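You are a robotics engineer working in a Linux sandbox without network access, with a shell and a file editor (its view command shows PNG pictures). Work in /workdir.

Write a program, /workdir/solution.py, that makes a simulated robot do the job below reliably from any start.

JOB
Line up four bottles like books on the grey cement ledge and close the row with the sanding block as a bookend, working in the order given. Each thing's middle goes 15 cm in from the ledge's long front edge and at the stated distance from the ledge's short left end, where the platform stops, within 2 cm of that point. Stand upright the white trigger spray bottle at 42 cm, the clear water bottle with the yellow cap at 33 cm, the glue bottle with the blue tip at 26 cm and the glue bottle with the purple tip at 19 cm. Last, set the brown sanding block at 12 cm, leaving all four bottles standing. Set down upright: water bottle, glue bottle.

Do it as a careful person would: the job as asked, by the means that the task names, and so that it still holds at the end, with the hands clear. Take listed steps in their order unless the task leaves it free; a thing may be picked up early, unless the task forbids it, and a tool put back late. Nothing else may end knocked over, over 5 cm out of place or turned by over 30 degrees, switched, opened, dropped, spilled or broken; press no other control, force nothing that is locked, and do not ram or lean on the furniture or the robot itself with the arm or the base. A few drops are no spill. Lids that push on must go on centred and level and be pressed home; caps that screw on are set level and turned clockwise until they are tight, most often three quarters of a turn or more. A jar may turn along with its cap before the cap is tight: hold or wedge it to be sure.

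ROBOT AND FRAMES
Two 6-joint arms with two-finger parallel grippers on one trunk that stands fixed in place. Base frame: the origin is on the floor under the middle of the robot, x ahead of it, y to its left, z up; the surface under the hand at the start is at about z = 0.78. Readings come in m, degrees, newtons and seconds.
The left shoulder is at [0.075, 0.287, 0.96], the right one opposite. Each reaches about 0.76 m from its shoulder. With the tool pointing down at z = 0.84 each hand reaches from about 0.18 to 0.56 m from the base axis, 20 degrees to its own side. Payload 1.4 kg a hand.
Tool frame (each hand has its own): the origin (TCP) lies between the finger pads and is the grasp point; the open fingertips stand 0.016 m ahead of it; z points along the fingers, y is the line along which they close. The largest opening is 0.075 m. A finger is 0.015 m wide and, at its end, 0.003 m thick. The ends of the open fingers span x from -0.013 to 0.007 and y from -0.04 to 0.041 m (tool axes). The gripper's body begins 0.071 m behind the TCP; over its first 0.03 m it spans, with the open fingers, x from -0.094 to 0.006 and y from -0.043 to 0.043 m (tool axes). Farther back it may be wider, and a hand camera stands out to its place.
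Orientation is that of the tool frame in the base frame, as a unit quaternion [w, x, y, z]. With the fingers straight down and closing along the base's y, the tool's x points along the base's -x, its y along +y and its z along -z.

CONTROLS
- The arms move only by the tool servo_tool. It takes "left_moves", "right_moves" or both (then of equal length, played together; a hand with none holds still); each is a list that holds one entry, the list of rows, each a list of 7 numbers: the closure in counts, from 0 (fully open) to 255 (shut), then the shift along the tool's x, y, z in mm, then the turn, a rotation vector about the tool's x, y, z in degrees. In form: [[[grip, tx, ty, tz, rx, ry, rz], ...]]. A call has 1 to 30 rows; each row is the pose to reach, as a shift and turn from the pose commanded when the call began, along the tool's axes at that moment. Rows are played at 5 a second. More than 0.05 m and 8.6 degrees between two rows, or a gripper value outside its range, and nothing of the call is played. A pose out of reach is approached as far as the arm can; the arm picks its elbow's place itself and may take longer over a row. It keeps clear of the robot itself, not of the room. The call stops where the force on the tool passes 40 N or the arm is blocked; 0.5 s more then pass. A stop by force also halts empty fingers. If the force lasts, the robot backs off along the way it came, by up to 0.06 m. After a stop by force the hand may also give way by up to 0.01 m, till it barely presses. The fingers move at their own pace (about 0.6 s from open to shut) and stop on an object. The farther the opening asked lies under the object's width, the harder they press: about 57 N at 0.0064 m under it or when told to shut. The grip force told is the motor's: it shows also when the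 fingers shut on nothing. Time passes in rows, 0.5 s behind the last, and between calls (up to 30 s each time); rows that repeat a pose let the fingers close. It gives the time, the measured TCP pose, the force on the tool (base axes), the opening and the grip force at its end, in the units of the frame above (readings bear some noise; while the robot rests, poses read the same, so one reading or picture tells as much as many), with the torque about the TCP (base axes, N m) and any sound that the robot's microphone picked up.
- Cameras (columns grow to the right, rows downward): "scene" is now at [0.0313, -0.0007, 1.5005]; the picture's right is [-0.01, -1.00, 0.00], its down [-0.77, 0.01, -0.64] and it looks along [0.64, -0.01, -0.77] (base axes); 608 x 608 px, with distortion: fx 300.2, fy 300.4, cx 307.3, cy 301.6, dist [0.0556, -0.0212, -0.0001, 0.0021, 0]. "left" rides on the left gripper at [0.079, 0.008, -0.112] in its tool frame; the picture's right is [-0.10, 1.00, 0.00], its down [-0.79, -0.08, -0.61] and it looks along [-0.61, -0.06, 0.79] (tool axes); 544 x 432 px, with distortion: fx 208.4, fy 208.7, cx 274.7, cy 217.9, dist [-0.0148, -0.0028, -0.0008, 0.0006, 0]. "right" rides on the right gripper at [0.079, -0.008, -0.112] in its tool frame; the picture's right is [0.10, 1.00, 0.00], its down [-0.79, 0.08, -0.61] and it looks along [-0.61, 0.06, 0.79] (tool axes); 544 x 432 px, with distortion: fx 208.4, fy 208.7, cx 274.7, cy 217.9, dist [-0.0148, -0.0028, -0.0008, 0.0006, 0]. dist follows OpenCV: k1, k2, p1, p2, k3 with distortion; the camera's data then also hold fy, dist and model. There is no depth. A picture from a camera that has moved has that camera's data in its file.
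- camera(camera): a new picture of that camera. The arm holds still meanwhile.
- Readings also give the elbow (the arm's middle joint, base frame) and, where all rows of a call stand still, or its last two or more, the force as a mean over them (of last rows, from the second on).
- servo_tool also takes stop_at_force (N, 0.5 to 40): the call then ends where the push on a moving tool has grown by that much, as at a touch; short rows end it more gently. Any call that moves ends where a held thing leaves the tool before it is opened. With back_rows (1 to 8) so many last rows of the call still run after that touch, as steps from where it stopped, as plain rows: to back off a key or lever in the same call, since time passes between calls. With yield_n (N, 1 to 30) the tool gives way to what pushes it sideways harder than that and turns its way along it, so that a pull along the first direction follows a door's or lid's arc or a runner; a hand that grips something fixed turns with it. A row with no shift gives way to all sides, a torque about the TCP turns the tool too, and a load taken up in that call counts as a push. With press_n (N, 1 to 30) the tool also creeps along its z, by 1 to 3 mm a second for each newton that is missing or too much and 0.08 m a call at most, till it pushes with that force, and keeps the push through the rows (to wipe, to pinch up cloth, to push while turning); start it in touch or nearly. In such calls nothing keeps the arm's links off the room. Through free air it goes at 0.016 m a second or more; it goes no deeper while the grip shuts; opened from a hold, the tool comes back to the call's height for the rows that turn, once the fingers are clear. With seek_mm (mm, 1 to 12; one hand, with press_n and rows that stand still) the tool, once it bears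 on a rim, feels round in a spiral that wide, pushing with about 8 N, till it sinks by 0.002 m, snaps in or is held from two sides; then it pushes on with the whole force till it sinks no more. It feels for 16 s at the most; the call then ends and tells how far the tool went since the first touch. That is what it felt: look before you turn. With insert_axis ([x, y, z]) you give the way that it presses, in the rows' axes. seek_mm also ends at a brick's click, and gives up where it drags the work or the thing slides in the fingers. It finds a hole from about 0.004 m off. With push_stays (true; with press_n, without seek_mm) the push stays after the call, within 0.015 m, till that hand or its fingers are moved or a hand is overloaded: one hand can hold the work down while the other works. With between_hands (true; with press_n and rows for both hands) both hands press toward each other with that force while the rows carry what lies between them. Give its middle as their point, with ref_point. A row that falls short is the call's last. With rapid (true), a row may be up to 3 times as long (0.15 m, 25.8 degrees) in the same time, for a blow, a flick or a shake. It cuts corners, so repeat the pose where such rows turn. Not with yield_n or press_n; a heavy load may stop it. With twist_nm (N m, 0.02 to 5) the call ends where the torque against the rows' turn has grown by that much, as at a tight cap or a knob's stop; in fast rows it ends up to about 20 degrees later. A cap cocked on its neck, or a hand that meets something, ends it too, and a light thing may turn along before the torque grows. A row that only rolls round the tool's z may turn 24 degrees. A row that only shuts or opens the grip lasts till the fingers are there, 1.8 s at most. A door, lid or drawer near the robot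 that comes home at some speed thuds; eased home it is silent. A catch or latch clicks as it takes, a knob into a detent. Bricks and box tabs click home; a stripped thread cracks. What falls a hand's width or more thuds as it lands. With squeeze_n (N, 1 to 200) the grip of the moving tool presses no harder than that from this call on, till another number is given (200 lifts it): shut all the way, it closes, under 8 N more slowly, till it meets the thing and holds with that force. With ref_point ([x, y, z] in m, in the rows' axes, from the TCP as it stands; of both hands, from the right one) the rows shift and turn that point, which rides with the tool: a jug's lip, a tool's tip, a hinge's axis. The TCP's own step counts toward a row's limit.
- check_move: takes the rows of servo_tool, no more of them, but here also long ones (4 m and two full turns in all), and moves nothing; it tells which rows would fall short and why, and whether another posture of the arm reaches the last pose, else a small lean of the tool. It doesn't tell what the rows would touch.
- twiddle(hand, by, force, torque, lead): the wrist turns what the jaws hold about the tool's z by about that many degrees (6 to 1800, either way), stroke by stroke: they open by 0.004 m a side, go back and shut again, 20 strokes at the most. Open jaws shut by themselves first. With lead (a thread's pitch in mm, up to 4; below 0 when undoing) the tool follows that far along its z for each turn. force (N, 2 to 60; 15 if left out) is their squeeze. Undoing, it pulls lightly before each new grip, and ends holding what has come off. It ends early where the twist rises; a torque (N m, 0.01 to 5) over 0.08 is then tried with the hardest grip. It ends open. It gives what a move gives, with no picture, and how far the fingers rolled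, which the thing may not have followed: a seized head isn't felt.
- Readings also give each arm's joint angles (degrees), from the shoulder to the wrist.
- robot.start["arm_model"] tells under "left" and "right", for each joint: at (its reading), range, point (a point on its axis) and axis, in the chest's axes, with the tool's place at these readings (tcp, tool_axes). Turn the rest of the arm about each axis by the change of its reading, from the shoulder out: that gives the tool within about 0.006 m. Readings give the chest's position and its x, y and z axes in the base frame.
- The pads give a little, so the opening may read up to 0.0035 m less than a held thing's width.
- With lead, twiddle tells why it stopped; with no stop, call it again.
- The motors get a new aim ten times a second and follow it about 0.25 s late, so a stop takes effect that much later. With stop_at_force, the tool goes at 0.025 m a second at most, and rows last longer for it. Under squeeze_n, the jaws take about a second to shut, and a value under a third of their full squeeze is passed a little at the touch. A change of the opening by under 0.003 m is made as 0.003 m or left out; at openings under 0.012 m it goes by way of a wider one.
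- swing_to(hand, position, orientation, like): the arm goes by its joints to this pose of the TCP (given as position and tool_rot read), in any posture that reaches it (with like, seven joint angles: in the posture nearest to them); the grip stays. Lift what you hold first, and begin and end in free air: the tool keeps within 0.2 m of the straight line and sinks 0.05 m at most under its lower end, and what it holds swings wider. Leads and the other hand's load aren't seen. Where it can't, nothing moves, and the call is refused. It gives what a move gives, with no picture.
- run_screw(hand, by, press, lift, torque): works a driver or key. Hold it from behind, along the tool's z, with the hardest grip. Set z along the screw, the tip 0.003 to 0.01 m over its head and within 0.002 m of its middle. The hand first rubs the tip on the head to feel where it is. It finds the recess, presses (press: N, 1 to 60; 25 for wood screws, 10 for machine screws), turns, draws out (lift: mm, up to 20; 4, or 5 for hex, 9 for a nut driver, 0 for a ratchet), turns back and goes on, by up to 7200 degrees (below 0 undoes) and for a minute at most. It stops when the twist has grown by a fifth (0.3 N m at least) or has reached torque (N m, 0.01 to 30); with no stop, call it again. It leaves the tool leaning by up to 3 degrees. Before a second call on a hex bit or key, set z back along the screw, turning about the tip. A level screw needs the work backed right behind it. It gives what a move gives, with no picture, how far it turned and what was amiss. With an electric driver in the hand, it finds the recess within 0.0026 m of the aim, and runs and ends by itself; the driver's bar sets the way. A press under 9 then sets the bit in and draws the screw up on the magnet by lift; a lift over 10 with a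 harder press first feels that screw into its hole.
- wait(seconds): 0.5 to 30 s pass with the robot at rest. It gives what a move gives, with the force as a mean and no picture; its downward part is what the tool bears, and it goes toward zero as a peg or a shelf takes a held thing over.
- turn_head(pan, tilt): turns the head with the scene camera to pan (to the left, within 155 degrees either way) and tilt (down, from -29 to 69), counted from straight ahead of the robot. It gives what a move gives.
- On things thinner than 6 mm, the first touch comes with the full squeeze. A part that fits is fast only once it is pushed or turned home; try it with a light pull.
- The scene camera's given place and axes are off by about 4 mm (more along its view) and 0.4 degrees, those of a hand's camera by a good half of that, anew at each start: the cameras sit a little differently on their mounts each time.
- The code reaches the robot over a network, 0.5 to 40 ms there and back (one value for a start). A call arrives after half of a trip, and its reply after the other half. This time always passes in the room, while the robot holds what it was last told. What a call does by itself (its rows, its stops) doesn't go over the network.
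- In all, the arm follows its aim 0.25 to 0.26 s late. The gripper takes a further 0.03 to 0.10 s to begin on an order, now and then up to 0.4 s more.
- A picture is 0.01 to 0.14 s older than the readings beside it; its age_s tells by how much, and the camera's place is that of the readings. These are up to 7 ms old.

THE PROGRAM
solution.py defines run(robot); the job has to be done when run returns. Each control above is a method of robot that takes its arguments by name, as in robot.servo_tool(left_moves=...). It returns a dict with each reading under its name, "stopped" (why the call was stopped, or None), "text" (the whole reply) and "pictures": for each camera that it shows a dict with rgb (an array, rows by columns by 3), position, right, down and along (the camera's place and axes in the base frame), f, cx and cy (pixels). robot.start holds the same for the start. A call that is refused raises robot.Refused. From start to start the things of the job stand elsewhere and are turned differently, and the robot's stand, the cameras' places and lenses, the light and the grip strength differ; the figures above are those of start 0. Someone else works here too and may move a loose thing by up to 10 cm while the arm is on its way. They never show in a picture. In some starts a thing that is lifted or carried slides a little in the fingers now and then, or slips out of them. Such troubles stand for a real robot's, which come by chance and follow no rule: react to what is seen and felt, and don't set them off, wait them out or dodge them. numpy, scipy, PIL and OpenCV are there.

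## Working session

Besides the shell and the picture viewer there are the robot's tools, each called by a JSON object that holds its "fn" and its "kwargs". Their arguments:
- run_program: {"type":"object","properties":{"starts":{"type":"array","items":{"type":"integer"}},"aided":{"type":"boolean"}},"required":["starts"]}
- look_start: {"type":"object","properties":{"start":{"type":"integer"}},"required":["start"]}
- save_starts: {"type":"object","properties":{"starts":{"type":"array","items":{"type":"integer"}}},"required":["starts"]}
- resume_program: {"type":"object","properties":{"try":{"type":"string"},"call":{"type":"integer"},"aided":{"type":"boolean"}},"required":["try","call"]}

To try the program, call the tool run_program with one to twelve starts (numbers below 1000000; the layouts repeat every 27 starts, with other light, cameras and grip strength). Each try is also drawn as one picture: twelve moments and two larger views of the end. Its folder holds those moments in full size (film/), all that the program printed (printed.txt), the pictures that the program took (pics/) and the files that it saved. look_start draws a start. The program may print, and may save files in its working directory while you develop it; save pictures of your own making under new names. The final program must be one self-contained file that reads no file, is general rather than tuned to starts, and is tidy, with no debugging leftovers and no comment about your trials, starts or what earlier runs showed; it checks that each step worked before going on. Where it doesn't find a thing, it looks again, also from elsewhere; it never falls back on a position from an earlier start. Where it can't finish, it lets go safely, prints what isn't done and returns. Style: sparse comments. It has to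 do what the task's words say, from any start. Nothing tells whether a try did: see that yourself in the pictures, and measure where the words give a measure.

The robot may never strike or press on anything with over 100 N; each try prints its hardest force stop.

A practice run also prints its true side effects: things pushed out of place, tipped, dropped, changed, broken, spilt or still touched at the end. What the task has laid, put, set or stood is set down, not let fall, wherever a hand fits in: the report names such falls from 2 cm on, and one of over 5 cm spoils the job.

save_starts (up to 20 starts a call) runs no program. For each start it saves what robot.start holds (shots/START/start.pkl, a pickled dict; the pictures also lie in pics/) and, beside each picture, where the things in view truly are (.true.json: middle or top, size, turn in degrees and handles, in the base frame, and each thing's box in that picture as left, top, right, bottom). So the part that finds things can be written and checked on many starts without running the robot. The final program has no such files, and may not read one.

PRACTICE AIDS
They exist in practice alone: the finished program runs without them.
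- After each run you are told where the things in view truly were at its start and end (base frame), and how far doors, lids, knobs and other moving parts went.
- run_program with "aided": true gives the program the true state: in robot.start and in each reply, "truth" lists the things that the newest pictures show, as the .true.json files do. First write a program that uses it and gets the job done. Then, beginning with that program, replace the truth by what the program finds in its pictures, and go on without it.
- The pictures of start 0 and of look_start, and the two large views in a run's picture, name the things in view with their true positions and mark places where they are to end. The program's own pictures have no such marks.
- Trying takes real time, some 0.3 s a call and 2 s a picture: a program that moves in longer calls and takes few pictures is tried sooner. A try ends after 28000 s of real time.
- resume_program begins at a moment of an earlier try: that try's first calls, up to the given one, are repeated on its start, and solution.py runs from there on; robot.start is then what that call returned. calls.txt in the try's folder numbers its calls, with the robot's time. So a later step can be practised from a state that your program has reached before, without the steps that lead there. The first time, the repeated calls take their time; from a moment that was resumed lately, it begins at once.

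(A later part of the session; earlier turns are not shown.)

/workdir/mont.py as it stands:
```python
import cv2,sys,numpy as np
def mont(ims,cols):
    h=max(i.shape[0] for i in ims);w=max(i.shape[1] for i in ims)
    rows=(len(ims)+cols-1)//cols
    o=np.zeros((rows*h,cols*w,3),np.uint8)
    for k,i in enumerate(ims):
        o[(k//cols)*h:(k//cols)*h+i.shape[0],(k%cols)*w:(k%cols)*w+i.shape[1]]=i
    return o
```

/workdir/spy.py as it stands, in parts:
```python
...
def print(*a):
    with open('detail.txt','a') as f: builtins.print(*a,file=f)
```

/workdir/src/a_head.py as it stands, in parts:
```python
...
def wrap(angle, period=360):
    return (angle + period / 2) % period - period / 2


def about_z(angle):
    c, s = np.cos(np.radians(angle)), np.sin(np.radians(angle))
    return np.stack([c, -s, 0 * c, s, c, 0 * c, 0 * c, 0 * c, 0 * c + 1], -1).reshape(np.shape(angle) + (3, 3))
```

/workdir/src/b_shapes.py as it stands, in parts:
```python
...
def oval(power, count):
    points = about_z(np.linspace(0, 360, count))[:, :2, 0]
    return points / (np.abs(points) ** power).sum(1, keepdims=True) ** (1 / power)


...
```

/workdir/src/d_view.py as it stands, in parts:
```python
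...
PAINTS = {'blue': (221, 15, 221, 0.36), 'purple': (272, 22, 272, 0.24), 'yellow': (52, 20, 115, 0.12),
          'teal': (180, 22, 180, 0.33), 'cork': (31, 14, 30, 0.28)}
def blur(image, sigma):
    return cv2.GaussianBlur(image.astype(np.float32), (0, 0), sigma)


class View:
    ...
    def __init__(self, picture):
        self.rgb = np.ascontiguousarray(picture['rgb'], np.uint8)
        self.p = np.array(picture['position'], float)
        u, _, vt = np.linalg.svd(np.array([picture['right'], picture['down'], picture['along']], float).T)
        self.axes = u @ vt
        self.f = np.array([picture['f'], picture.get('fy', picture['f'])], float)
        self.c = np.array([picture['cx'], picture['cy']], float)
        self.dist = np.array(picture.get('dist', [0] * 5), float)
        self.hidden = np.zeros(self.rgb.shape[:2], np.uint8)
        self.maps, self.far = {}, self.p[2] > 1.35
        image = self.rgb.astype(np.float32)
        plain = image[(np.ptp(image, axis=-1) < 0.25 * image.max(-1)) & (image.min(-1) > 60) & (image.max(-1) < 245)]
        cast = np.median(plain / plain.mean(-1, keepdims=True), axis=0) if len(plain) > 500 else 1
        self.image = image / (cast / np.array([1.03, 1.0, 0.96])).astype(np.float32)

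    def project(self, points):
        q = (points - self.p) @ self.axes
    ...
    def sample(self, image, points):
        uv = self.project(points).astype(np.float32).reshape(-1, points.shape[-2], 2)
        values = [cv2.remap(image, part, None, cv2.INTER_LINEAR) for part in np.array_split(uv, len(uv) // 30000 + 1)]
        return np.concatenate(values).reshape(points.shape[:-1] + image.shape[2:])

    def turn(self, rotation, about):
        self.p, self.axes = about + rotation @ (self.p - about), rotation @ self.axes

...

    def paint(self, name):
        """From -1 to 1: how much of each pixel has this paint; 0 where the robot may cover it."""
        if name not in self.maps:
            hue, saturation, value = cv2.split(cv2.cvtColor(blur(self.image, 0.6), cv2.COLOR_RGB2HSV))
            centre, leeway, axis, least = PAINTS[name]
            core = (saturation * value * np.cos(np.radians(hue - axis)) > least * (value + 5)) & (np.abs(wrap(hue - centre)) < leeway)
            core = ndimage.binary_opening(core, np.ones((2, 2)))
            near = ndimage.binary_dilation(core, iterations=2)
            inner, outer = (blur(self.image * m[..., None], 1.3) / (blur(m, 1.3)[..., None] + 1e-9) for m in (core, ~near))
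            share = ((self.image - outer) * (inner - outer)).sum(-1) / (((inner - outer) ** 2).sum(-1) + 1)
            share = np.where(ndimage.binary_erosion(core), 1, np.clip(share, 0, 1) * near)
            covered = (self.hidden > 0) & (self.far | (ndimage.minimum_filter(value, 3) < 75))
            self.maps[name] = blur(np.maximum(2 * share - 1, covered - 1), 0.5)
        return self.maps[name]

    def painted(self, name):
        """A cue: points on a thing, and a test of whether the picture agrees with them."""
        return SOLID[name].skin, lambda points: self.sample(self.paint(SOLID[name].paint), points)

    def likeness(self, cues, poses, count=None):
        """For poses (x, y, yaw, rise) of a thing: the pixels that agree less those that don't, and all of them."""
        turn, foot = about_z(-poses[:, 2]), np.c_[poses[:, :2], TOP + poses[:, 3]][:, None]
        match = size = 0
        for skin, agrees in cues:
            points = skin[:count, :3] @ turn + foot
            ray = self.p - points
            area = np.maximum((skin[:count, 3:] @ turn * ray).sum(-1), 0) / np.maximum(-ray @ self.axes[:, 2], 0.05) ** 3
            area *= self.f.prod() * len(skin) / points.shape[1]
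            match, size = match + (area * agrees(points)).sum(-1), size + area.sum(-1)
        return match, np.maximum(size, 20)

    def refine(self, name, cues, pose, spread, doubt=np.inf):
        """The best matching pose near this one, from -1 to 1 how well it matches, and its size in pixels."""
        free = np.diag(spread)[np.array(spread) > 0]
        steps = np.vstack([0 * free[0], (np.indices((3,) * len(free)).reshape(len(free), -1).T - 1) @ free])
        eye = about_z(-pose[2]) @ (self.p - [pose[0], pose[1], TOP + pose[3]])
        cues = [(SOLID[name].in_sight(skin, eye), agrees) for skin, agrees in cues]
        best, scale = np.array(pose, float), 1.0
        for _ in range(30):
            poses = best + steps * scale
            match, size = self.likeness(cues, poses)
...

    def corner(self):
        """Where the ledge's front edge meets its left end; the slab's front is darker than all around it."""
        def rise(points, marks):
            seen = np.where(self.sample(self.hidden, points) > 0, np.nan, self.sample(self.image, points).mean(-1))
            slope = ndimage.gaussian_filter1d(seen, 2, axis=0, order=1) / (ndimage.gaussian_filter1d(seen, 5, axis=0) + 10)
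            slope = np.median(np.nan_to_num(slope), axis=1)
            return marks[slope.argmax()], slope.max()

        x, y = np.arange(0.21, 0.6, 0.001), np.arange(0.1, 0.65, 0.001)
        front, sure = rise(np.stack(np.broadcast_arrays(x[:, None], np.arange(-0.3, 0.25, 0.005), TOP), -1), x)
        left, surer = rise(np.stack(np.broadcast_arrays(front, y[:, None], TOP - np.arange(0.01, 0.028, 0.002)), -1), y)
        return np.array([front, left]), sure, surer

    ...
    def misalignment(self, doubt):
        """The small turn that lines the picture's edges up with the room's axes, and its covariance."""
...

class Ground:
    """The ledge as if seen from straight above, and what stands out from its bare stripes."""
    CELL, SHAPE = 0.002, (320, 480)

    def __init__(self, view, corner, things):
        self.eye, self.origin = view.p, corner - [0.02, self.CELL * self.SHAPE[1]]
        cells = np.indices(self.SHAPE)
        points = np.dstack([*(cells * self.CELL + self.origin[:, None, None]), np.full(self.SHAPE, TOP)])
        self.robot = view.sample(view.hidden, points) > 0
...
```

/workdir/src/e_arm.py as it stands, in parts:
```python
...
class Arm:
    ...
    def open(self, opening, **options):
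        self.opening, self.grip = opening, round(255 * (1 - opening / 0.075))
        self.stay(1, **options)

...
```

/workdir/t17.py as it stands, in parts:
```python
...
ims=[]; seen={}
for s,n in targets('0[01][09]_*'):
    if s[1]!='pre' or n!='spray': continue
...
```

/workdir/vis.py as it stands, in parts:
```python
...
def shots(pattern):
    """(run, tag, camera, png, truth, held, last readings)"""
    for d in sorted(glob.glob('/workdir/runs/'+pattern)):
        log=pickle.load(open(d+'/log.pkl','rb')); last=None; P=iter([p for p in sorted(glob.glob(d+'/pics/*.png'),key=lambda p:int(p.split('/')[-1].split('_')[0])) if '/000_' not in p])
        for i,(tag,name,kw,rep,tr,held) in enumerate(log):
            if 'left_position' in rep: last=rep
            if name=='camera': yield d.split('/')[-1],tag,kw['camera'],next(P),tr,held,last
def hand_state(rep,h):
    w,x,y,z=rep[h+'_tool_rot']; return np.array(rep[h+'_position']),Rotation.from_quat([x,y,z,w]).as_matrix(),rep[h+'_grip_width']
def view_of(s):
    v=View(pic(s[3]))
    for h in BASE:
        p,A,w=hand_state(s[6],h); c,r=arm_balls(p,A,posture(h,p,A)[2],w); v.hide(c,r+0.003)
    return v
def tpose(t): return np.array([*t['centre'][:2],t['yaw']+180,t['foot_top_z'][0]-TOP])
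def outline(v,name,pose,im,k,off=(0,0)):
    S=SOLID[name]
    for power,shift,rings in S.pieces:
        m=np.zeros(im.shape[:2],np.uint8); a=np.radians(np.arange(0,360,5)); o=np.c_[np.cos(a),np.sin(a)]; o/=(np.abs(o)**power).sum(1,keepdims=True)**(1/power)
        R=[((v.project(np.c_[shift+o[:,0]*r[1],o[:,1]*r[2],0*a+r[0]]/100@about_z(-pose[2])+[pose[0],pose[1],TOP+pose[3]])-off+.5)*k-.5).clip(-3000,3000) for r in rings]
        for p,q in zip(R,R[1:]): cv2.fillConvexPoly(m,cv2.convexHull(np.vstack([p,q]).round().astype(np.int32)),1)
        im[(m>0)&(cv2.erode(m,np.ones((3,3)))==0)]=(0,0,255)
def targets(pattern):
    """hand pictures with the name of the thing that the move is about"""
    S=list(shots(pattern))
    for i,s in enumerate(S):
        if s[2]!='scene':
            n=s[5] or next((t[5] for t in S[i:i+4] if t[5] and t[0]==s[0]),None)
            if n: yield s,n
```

View /workdir/v/b.png

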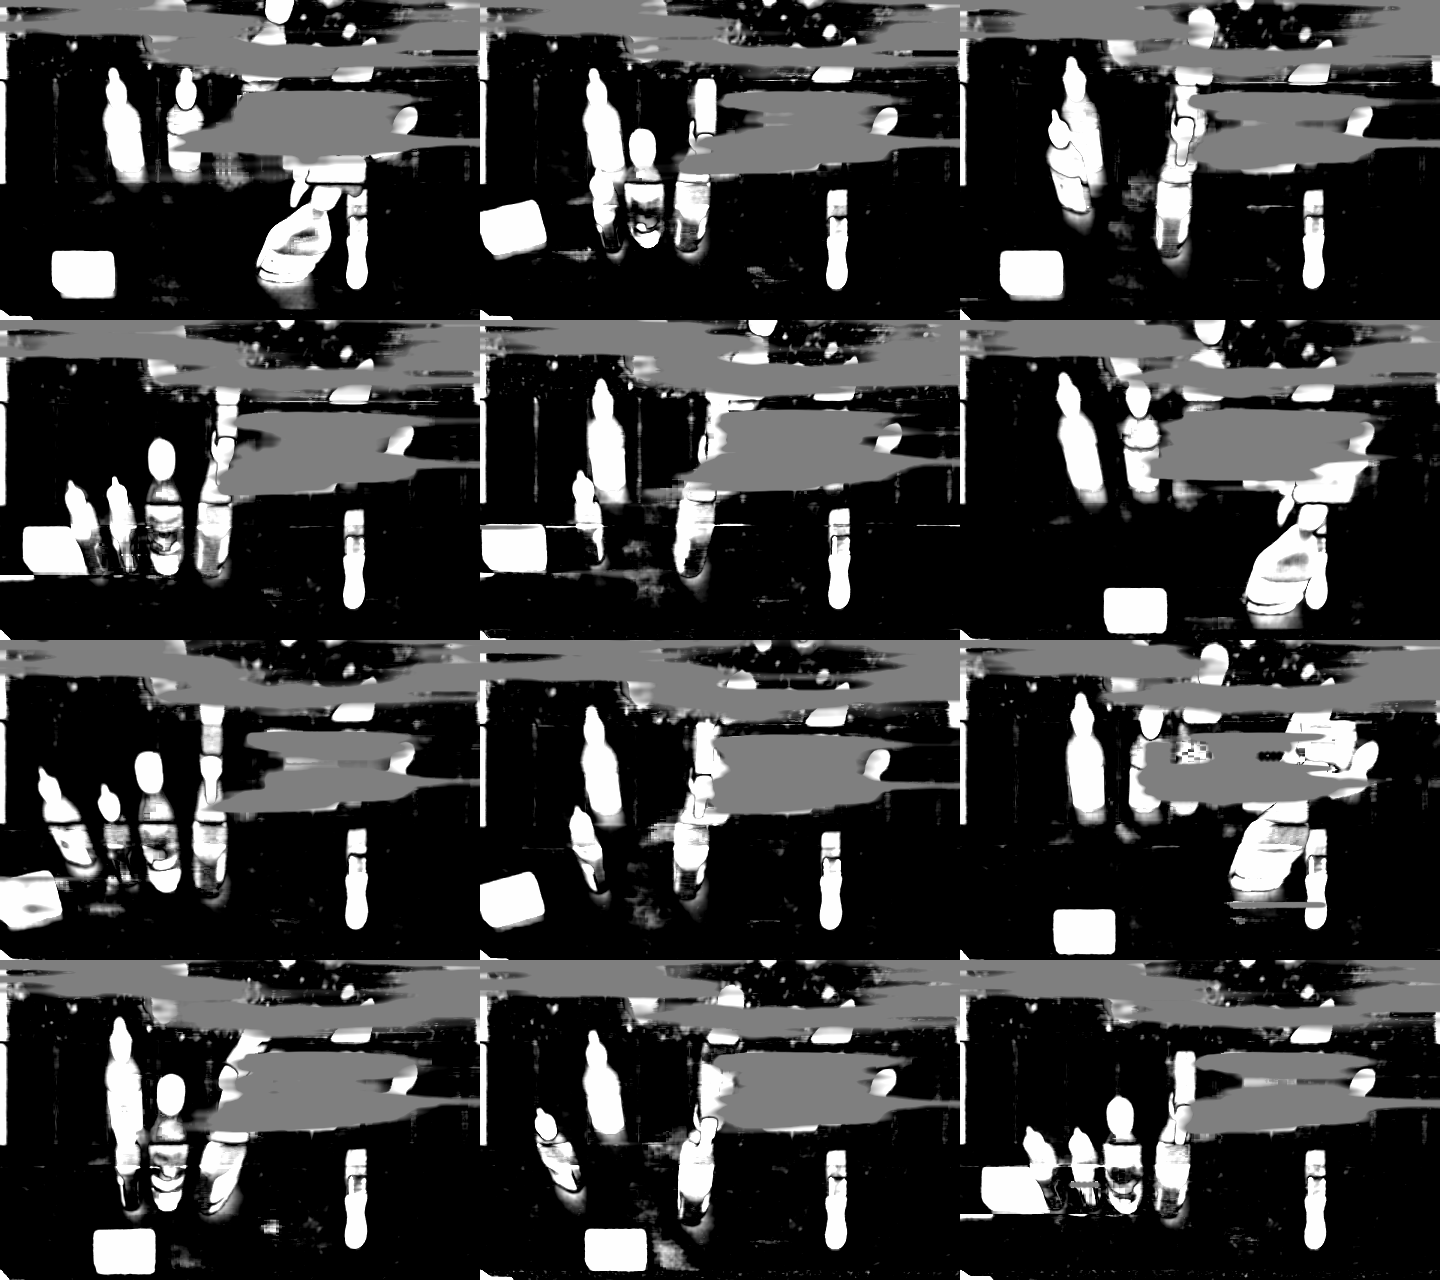

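```bash
cd /workdir; cat > t21.py <<'E'
from vis import *
ims=[]; seen={}
for s,n in targets('010_*'):
    if s[1] not in('pre','out') or n in('water','block'): continue
    p,A,w=hand_state(s[6],s[2]); T=tpose(s[4][n]); pit=np.degrees(np.arctan2(-A[2,0],-A[2,2]))
    key=n,round(wrap(np.degrees(np.arctan2(-A[0,1],A[1,1]))-T[2])/45)
    if key in seen or pit>70 or s[1]!='pre' or n=='spray': continue
    seen[key]=1
    v=view_of(s); t,C=v.misalignment(3); v.turn(Rotation.from_rotvec(t).as_matrix(),p)
    q,m,_=v.refine(n,[v.painted(n)],T,[.004,.004,0,.004],np.array([.002,.002,1,.006]))
    power,_,rings=SOLID[n].pieces[0]; zs,a,b=np.array([r[:3] for r in rings]).T; z=np.arange(13,0,-.05)[:,None]; o=oval(power,361)
    P=np.stack(np.broadcast_arrays(np.interp(z,zs,a)*o[:,0],np.interp(z,zs,b)*o[:,1],z),-1)/100@about_z(-q[2])+[q[0],q[1],TOP+q[3]]
    im=v.sample(v.rgb,P)[...,::-1].copy(); im[::20,::4]=(0,255,0); im[::4,::30]=(0,0,255); cv2.putText(im,f"{s[0][9:]} {n} rel{key[1]*45}",(2,14),0,0.45,(0,255,255)); ims.append(im)
k=0
for s in shots('010_*'):
    if s[1]=='survey' and s[0] not in seen:
        seen[s[0]]=1; k+=1
        if k>3: continue
        n='spray'; v=view_of(s); t,C=v.misalignment(.5); v.turn(Rotation.from_rotvec(t).as_matrix(),v.p); T=tpose(s[4][n]); q=v.refine(n,[v.painted(n)],T,[.003,.003,0,0])[0]
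        u=v.project(np.array([*T[:2],TOP+.16])).astype(int)-[45,45]; im=cv2.resize(v.rgb[u[1]:u[1]+87,u[0]:u[0]+90,::-1],None,fx=3,fy=3,interpolation=cv2.INTER_CUBIC); outline(v,n,q,im,3,u); ims.append(im)
cv2.imwrite('v/a.png',mont(ims[:16],4))
E
python t21.py
```

```text
(no output)
```

View /workdir/v/a.png

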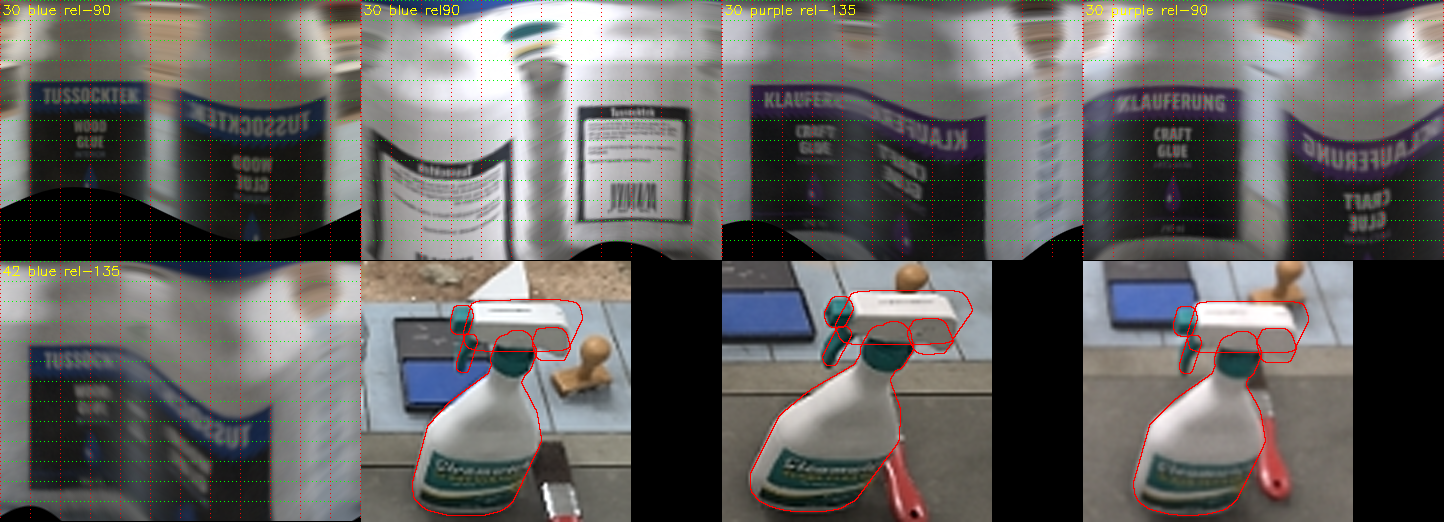

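```bash
cd /workdir; cat > src/b_shapes.py <<'E'
# ---------------------------------------------------------------- the things

# A way to hold a thing: TCP height, its shift toward the wrist, the tool's pitch from straight down,
# its headings counted from the thing's long axis, the width gripped, the opening and length of the way in.
Hold = namedtuple('Hold', 'z back pitch headings width opening way')


class Solid:
    """A thing's shape in cm: pieces of (squareness, shift, rings), a ring being (height, half length, half width)."""
    CELL = 0.004
    LOW = np.array([-0.16, 0.0, -0.02])

    def __init__(self, pieces, paints, reach, balls, period, weight, holds):
        self.pieces, self.reach, self.balls = pieces, reach / 100, np.array(balls) / 100
        self.period, self.weight, self.holds = period, weight, holds
        x, y, z = (np.mgrid[:81, :41, :101] * self.CELL + self.LOW[:, None, None, None]) * 100
        inside, bands = np.zeros(x.shape, bool), []
        for power, shift, rings in pieces:
            zs, a, b = np.transpose(rings)
            a, b = np.interp(z, zs, a) + 0.15, np.interp(z, zs, b) + 0.15
            inside |= (z >= zs[0] - 0.2) & (z <= zs[-1] + 0.2) & (np.abs((x - shift) / a) ** power + (y / b) ** power <= 1)
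            rings = [(zs[0], 0.01, 0.01), *rings, (zs[-1], 0.01, 0.01)]
            bands += [self.band(power, shift, low, high) for low, high in zip(rings, rings[1:])]
        edt = ndimage.distance_transform_edt
        self.field = ((edt(~inside) - edt(inside)) * self.CELL).astype(np.float32)
        self.skin, self.patches = RANDOM.permutation(np.vstack(bands)), {}
        for paint, where in paints.items():
            patch = self.skin[where(*self.skin[:, :3].T * 100)]
            self.patches[paint] = patch[:3000] * np.repeat([1, max(1, len(patch) / 3000)], 3)
        self.tint = next(iter(paints))
        self.spot = self.patches[self.tint][:, 2].mean()

    @staticmethod
    def band(power, shift, low, high):
        """Evenly spread surface points between two rings, each with its normal scaled by its area."""
        outline = about_z(np.linspace(0, 360, 241))[:, :2, 0]
        outline /= (np.abs(outline) ** power).sum(1, keepdims=True) ** (1 / power)
        arc = np.r_[0, np.cumsum(np.linalg.norm(np.diff(outline * np.maximum(low, high)[1:], axis=0), axis=1))]
        count = int(arc[-1] * np.linalg.norm(np.subtract(high, low)) * 70) + 12

        def at(s, t):
            z, a, b = (np.array(low) + t[:, None] * np.subtract(high, low)).T
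            x, y = (np.interp(s % 1 * arc[-1], arc, v) for v in outline.T)
            return np.stack([shift + a * x, b * y, z], -1) / 100

        s, t = np.arange(count) * 0.618034, (np.arange(count) + 0.5) / count
        normals = np.cross(at(s + 1e-3, t) - at(s - 1e-3, t), at(s, t + 1e-3) - at(s, t - 1e-3)) / 4e-6 / count
        return np.c_[at(s, t), normals]

    def in_sight(self, paint, eye):
        patch = self.patches[paint]
        ray = eye - patch[:, :3]
        ray /= np.linalg.norm(ray, axis=1, keepdims=True)
        facing = (patch[:, 3:] * ray).sum(1) / np.linalg.norm(patch[:, 3:], axis=1)
        way = patch[:, :3] + [0, 0, TOP] + np.arange(0.012, 0.1, 0.006)[:, None, None] * ray
        return patch[(facing > -0.2) & ((self.distance(way, (0, 0, 0)).min(0) > -0.005) | (len(self.pieces) == 1))]

    def distance(self, points, pose):
        x, y = points[..., 0] - pose[0], points[..., 1] - pose[1]
        near = (x * x + y * y < 0.159 ** 2) & (points[..., 2] < TOP + 0.37)
        x, y, z = x[near], y[near], np.maximum(points[..., 2][near] - TOP, 0)
        c, s = np.cos(np.radians(pose[2])), np.sin(np.radians(pose[2]))
        cell = [((v - low) / self.CELL + 0.5).astype(int) for v, low in zip((c * x + s * y, np.abs(c * y - s * x), z), self.LOW)]
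        out = np.full(near.shape, 0.1, np.float32)
        out[near] = self.field[tuple(cell)]
        return out


def glue_bottle(tint):
    return Solid(
        pieces=[(2.3, 0, [(0, 3.2, 2.0), (0.9, 3.3, 2.1), (9.7, 3.3, 2.1), (11.3, 2.4, 1.75), (13.0, 1.2, 1.2),
                          (13.2, 1.38, 1.38), (14.8, 1.38, 1.38), (14.9, 0.63, 0.63), (17.5, 0.26, 0.26)])],
        paints={tint: lambda x, y, z: z > 13.15,
                'dark': lambda x, y, z: (abs(x) < 2.95) & np.where(y > 0, abs(z - 4.95) < 3.75, abs(z - 7.35) < 0.35)},
        reach=1.5, balls=[(x, 0, z, 2.2) for x in (-1.2, 1.2) for z in (1, 8)], period=180, weight=2.4,
        holds=[Hold(0.142 + 0.005 * np.cos(np.radians(p)), 0, p, range(0, 180, 15), 0.028, 0.054, 0.07) for p in (35, 50, 65, 78)])


SOLID = {
    'spray': Solid(
        pieces=[(2.4, 0, [(0, 5.1, 2.7), (1, 5.3, 2.9), (10.5, 5.3, 2.9), (14, 4.0, 2.4), (18.5, 1.35, 1.35), (20.8, 1.35, 1.35),
                          (20.9, 1.6, 1.6), (22.7, 1.6, 1.6), (22.8, 1.0, 1.0), (23.8, 1.0, 1.0)]),
                (6, 0.85, [(23.8, 3.55, 1.25), (27, 3.55, 1.25)]), (6, -2.9, [(22.6, 1.0, 1.25), (26, 1.0, 1.25)]),
                (4, 5.1, [(25.3, 0.7, 0.8), (26.9, 0.7, 0.8)]), (3, 3.9, [(20.4, 0.5, 0.6), (23.8, 0.5, 0.6)])],
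        paints={'teal': lambda x, y, z: (z > 20.85) & (z < 23.7) & (abs(x) < 1.7) | (z > 20) & (x > np.where(z < 23.7, 3, 4.42)),
                'white': lambda x, y, z: (z > 26.99) | (z > 12) & (z < 18)},
        reach=3, balls=[(x, 0, z, 3) for x in (-2.5, 0, 2.5) for z in (1, 9)] + [(x, 0, 24, 1.8) for x in (-2.5, 1, 4.3)],
        period=360, weight=6,
        holds=[Hold(0.253, 0, p, (0, 180), 0.025, 0.06, 0.09) for p in (35, 50, 62)] +
              [Hold(0.253, 0, 78, (0,), 0.025, 0.06, 0.09), Hold(0.206, 0, 82, (-105, -90, -75, 75, 90, 105), 0.031, 0.046, 0.055)]),
    'water': Solid(
        pieces=[(2, 0, [(0, 3.0, 3.0), (0.8, 3.2, 3.2), (12.5, 3.2, 3.2), (19.3, 1.25, 1.25), (19.6, 1.52, 1.52), (21.6, 1.52, 1.52)])],
        paints={'yellow': lambda x, y, z: z > 19.55},
        reach=1.5, balls=[(0, 0, z, 3.2) for z in (1, 7, 12.5)], period=15, weight=3.8,
        holds=[Hold(0.205 + 0.004 * np.cos(np.radians(p)), 0, p, (0,), 0.031, 0.058, 0.07) for p in (35, 50, 65, 78)]),
    'blue': glue_bottle('blue'),
    'purple': glue_bottle('purple'),
    'block': Solid(
        pieces=[(14, 0, [(0, 5.5, 3.1), (3, 5.5, 3.1)])],
        paints={'cork': lambda x, y, z: z > 0.01},
        reach=4, balls=[(x, y, 1.5, 1.5) for x in (-4.1, 0, 4.1) for y in (-1.7, 1.7)], period=180, weight=0.5,
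        holds=[Hold(0.022, back, p, (0,), 0.062, 0.075, 0.06) for p in (15, 28, 40) for back in (0.012, 0.027)]),
}


E
python - <<'E'
s=open('/workdir/src/d_view.py').read()
a=s.index("    def paint(self"); b=s.index("    def corner(self")
s=s[:a]+'''    def paint(self, name):
        """From -1 to 1: how much of each pixel has this paint; 0 where the robot may cover it."""
        if name not in self.maps:
            hue, saturation, value = cv2.split(cv2.cvtColor(blur(self.image, 0.6), cv2.COLOR_RGB2HSV))
            if name == 'white':
                core = (value > 1.35 * self.grey) & (saturation < np.where(hue > 150, 0.08, 0.2))
            elif name == 'dark':
                core = value < self.grey * np.where((saturation > 0.25) & (abs(hue - 245) < 45), 1.1, 0.65)
            else:
                centre, leeway, axis, least = PAINTS[name]
                core = (saturation * value * np.cos(np.radians(hue - axis)) > least * (value + 5)) & (abs(wrap(hue - centre)) < leeway)
            core = ndimage.binary_opening(core, np.ones((2, 2)))
            near = ndimage.binary_dilation(core, iterations=2)
            inner, outer = (blur(self.image * m[..., None], 1.3) / (blur(m, 1.3)[..., None] + 1e-9) for m in (core, ~near))
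            share = ((self.image - outer) * (inner - outer)).sum(-1) / (((inner - outer) ** 2).sum(-1) + 1)
            share = np.where(ndimage.binary_erosion(core), 1, np.clip(share, 0, 1) * near)
            covered = (self.hidden > 0) & (self.far | (ndimage.minimum_filter(value, 3) < 75))
            self.maps[name] = blur(np.where(covered & (self.far | (share < 0.5)), 0, 2 * share - 1), 0.5)
        return self.maps[name]

    def likeness(self, patches, poses, count=None):
        """For poses (x, y, yaw, rise) of a thing: the pixels that have its paints less those that don't, and all of them."""
        turn, foot = about_z(-poses[:, 2]), np.c_[poses[:, :2], TOP + poses[:, 3]][:, None]
        match = size = np.zeros(len(poses))
        for paint, patch in patches.items():
            if len(patch):
                points = patch[:count, :3] @ turn + foot
                ray = self.p - points
                area = np.maximum((patch[:count, 3:] @ turn * ray).sum(-1), 0) / np.maximum(-ray @ self.axes[:, 2], 0.05) ** 3
                area *= self.f.prod() * len(patch) / points.shape[1] * (0.25 if paint == 'white' else 1)
                match, size = match + (area * self.sample(self.paint(paint), points)).sum(-1), size + area.sum(-1)
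        return match, np.maximum(size, 20)

    def cues(self, name):
        return [paint for paint in SOLID[name].patches if paint in PAINTS or paint == 'white' and self.far]

    def refine(self, name, pose, spread, doubt=np.inf):
        """The best matching pose near this one, from -1 to 1 how well it matches, and its size in pixels."""
        free = np.diag(spread)[np.array(spread) > 0]
        steps = np.vstack([0 * free[0], (np.indices((3,) * len(free)).reshape(len(free), -1).T - 1) @ free])
        eye = about_z(-pose[2]) @ (self.p - [pose[0], pose[1], TOP + pose[3]])
        patches = {paint: SOLID[name].in_sight(paint, eye) for paint in self.cues(name)}
        best, scale = np.array(pose, float), 1.0
        for _ in range(30):
            poses = best + steps * scale
            match, size = self.likeness(patches, poses)
            k = (match - 0.01 * size[0] * (((poses - pose) / doubt) ** 2).sum(-1)).argmax()
            best, scale = poses[k], scale if k else scale / 2
            if scale < 0.2:
                break
        return best, match[k] / size[k], size[k]

    def search(self, name, low, high):
        """The pose within a rectangle of the ledge where the thing stands out best, and how well it does."""
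        solid = SOLID[name]
        step, ring = solid.reach / 3, np.hypot(*np.mgrid[-6:7, -6:7]).round() == 6
        grid = np.stack(np.meshgrid(*[np.arange(a - 6 * step, b + 6 * step, step) for a, b in zip(low, high)], indexing='ij'), -1)
        places, options = grid.reshape(-1, 2), []
        yaws = [0] if solid.reach < 0.02 else range(0, solid.period, 15)
        for yaw in yaws:
            eye = about_z(-yaw) @ (self.p - [*places.mean(0), TOP])
            patches = {paint: solid.in_sight(paint, eye) for paint in self.cues(name)}
            match = np.divide(*self.likeness(patches, np.c_[places, np.tile([yaw, 0], (len(places), 1))], 50)).reshape(grid.shape[:2])
            around = np.maximum(ndimage.maximum_filter(match, footprint=ring), 0)
            i, j = np.add(np.unravel_index((match - around)[6:-6, 6:-6].argmax(), np.subtract(match.shape, 12)), 6)
            options.append((match[i, j] - around[i, j], around[i, j], [*grid[i, j], yaw, 0]))
        found = []
        for _, around, pose in sorted(options)[-6:]:
            pose, match, size = self.refine(name, pose, [0.004, 0.004, 6 * (len(yaws) > 1), 0])
            found.append(((match - around) * size, list(pose), match - around))
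        return np.array(max(found)[1][:3]), max(found)[2]

    def label_turn(self, name, pose):
        """The yaw at which a bottle's dark label shows as it does."""
        yaws = np.arange(0, 360, 5)
        poses = np.array([(pose[0] + dx, pose[1] + dy, yaw, 0) for yaw in yaws for dx, dy in ((0, 0), (0.002, 0), (-0.002, 0))])
        match = self.likeness({'dark': SOLID[name].patches['dark']}, poses)[0].reshape(-1, 3).max(1)
        return yaws[ndimage.gaussian_filter1d(match, 1.5, mode='wrap').argmax()]

'''+s[b:]
s=s[:s.index("class Ground")]
s=s.replace('''[1.03, 1.0, 0.96])).astype(np.float32)
''','''[1.03, 1.0, 0.96])).astype(np.float32)
        self.grey = np.median(self.image.max(-1))
''')
open('/workdir/src/d_view.py','w').write(s)
E
cat > t20.py <<'E'
from vis import *
import time
E={n:[] for n in ROW}; ims=[]; done=set(); G=[]; k=0; t0=time.time()
for s in shots('0[01][09]_*'):
    if s[1]!='survey': continue
    if s[0][-2:] in('50','28') and sum(d[0]==s[0] for d in done)>7: continue
    v=view_of(s); t,C=v.misalignment(0.5); v.turn(Rotation.from_rotvec(t).as_matrix(),v.p); c=v.corner()[0]
    if s[0] not in done:
        done.add(s[0]); G.append(np.hstack([((v.paint(p)[200:400,150:450]+1)*127).astype(np.uint8) for p in('white','dark')])[...,None].repeat(3,-1))
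        print(s[0],int(v.grey),int(np.median(v.sample(v.image,np.mgrid[c[0]+.05:c[0]+.15:.01,-.3:.3:.02,TOP:TOP+.01].reshape(3,-1).T).max(-1))))
    for n in sys.argv[1:]:
        T=tpose(s[4][n]); key=(s[0],n,*T[:3].round(2))
        if key in done or s[4][n]['tilt']>3: continue
        done.add(key); k+=1; p,q=v.search(n,c+[0,-0.85],c+[0.5,0])
        if n in('blue','purple'): p[2]=v.label_turn(n,p)
        e=np.r_[(p[:2]-T[:2])*1000,wrap(p[2]-T[2],SOLID[n].period)*(n!='water'),q]; E[n].append(e)
        if abs(e[:2]).max()>12 or abs(e[2])>12 or q<0.4:
            print(s[0],n,int(T[2]),e.round(2))
            u=v.project(np.array([*T[:2],TOP+{'spray':.15,'block':0}.get(n,.09)])).astype(int)-40; im=cv2.resize(v.rgb[u[1]:u[1]+80,u[0]:u[0]+80,::-1],None,fx=3,fy=3,interpolation=cv2.INTER_CUBIC); outline(v,n,np.r_[p,0],im,3,u); ims.append(im)
print((time.time()-t0)/k)
for n in sys.argv[1:]: e=np.array(E[n]); print(n,len(e),np.median(e,0).round(2),e.std(0).round(2),e[:,3:].min(0).round(2))
cv2.imwrite('v/b.png',mont(G[:12],2))
if ims: cv2.imwrite('v/a.png',mont(ims[:24],6))
E
time python t20.py spray blue purple 2>&1 | tail -50
```

```text
009_start27 108 115
009_start32 115 127
009_start32 spray 90 [-6.   3.   0.   0.4]
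009_start32 blue 359 [ -1.    4.  -24.    0.8]
009_start32 purple 358 [ -4.     3.   -13.     0.72]
010_start28 108 110
010_start28 purple 90 [ 0.    1.   15.    0.73]
010_start30 100 109
010_start30 spray 0 [  7.   23.  -21.    0.2]
010_start30 purple 359 [  6.    5.  -19.    0.8]
010_start33 115 128
010_start33 blue 360 [  2.     3.   -20.     0.77]
010_start33 purple 0 [ 0.    3.   15.    0.66]
010_start35 110 114
010_start35 spray 90 [-4.    1.    1.5   0.38]
010_start35 blue 1 [ -4.    -4.   -16.     0.73]
010_start35 purple 1 [-4.   -3.   49.    0.71]
010_start40 109 119
010_start42 113 117
010_start42 blue 360 [  1.     3.   -15.     0.82]
010_start42 purple 0 [ 1.    1.   40.    0.78]
010_start47 103 112
010_start47 blue 0 [ 10.     1.   -25.     0.86]
010_start47 purple 360 [  7.     3.   -20.     0.73]
010_start50 160 169
0.8892240795908095
spray 25 [1.   1.   0.5  0.48] [4.43 5.59 5.43 0.11] [0.2]
blue 27 [2.   2.   0.   0.75] [4.55 2.88 8.38 0.08] [0.59]
purple 27 [1.   2.   5.   0.72] [ 4.52  2.67 14.02  0.05] [0.63]
real	1m11.039s
user	1m9.960s
sys	0m2.797s
```

View /workdir/v/b.png

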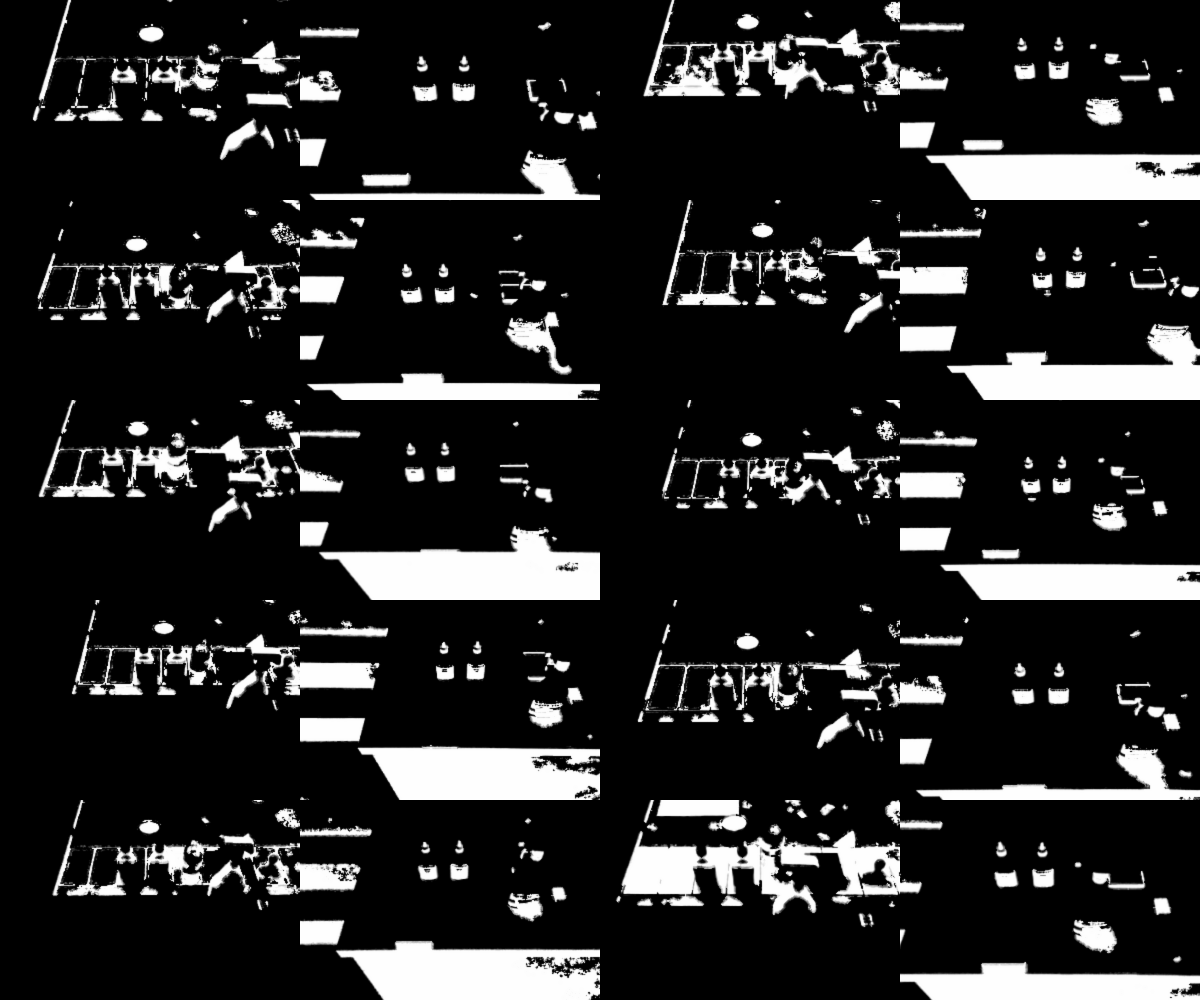

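```bash
cd /workdir; sed -i 's/core = (value > 1.35 \* self.grey) & (saturation < np.where(hue > 150, 0.08, 0.2))/core = (value > min(1.62 * self.grey, 235)) \& (saturation < np.where(abs(hue - 210) < 50, 0.06, 0.16))/; s/(0.25 if paint == .white. else 1)/(0.5 if paint == '"'white'"' else 1)/' src/d_view.py; sed -i "s/(z > 26.99) | (z > 12) & (z < 18)/(z > 26.99) | (z > 12.5) \& (z < 17.5) \& (abs(y) < 1.2)/" src/b_shapes.py; sed -i 's/ or q<0.4:/ or q<0.4 or n=="spray":/' t20.py; python t20.py spray 2>&1 | grep -v "^0.._start.. [0-9]" | tail -30
```

```text
009_start27 spray 90 [ 5.  -6.   0.   0.7]
009_start27 spray 179 [ 8.   -4.    1.    0.21]
009_start32 spray 90 [-7.    3.    0.    0.55]
009_start32 spray 178 [-5.    9.    2.    0.22]
010_start28 spray 90 [0.   1.   0.   0.66]
010_start30 spray 90 [ 4.    0.   -1.5   0.72]
010_start30 spray 48 [3.   0.   1.5  0.54]
010_start30 spray 0 [ 2.10e+02 -4.08e+02  3.75e+01  1.60e-01]
010_start33 spray 90 [ 0.   -1.    0.    0.62]
010_start33 spray 179 [0.   2.   4.   0.13]
010_start35 spray 90 [-6.    1.    0.    0.53]
010_start35 spray 179 [-4.    5.    4.    0.21]
010_start40 spray 90 [ 0.    1.   -1.5   0.69]
010_start40 spray 145 [ 0.    0.   -1.    0.51]
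010_start42 spray 90 [-2.    1.    0.    0.67]
010_start42 spray 179 [0.   2.   1.   0.17]
010_start42 spray 179 [2.   4.   2.5  0.22]
010_start47 spray 90 [ 7.   -4.    0.    0.57]
010_start47 spray 179 [ -8.     9.   157.     0.24]
010_start47 spray 180 [7.   4.   1.5  0.25]
010_start50 spray 90 [ 0.   -3.   -3.    0.68]
010_start50 spray 179 [-15.    10.   161.5    0.44]
010_start50 spray 177 [-16.   10.  165.    0.3]
010_start50 spray 176 [-15.     8.   166.     0.39]
010_start50 spray 178 [-17.     9.   164.     0.36]
2.4499268913269043
spray 25 [0.   1.   1.   0.44] [42.23 80.58 64.56  0.2 ] [0.13]
```

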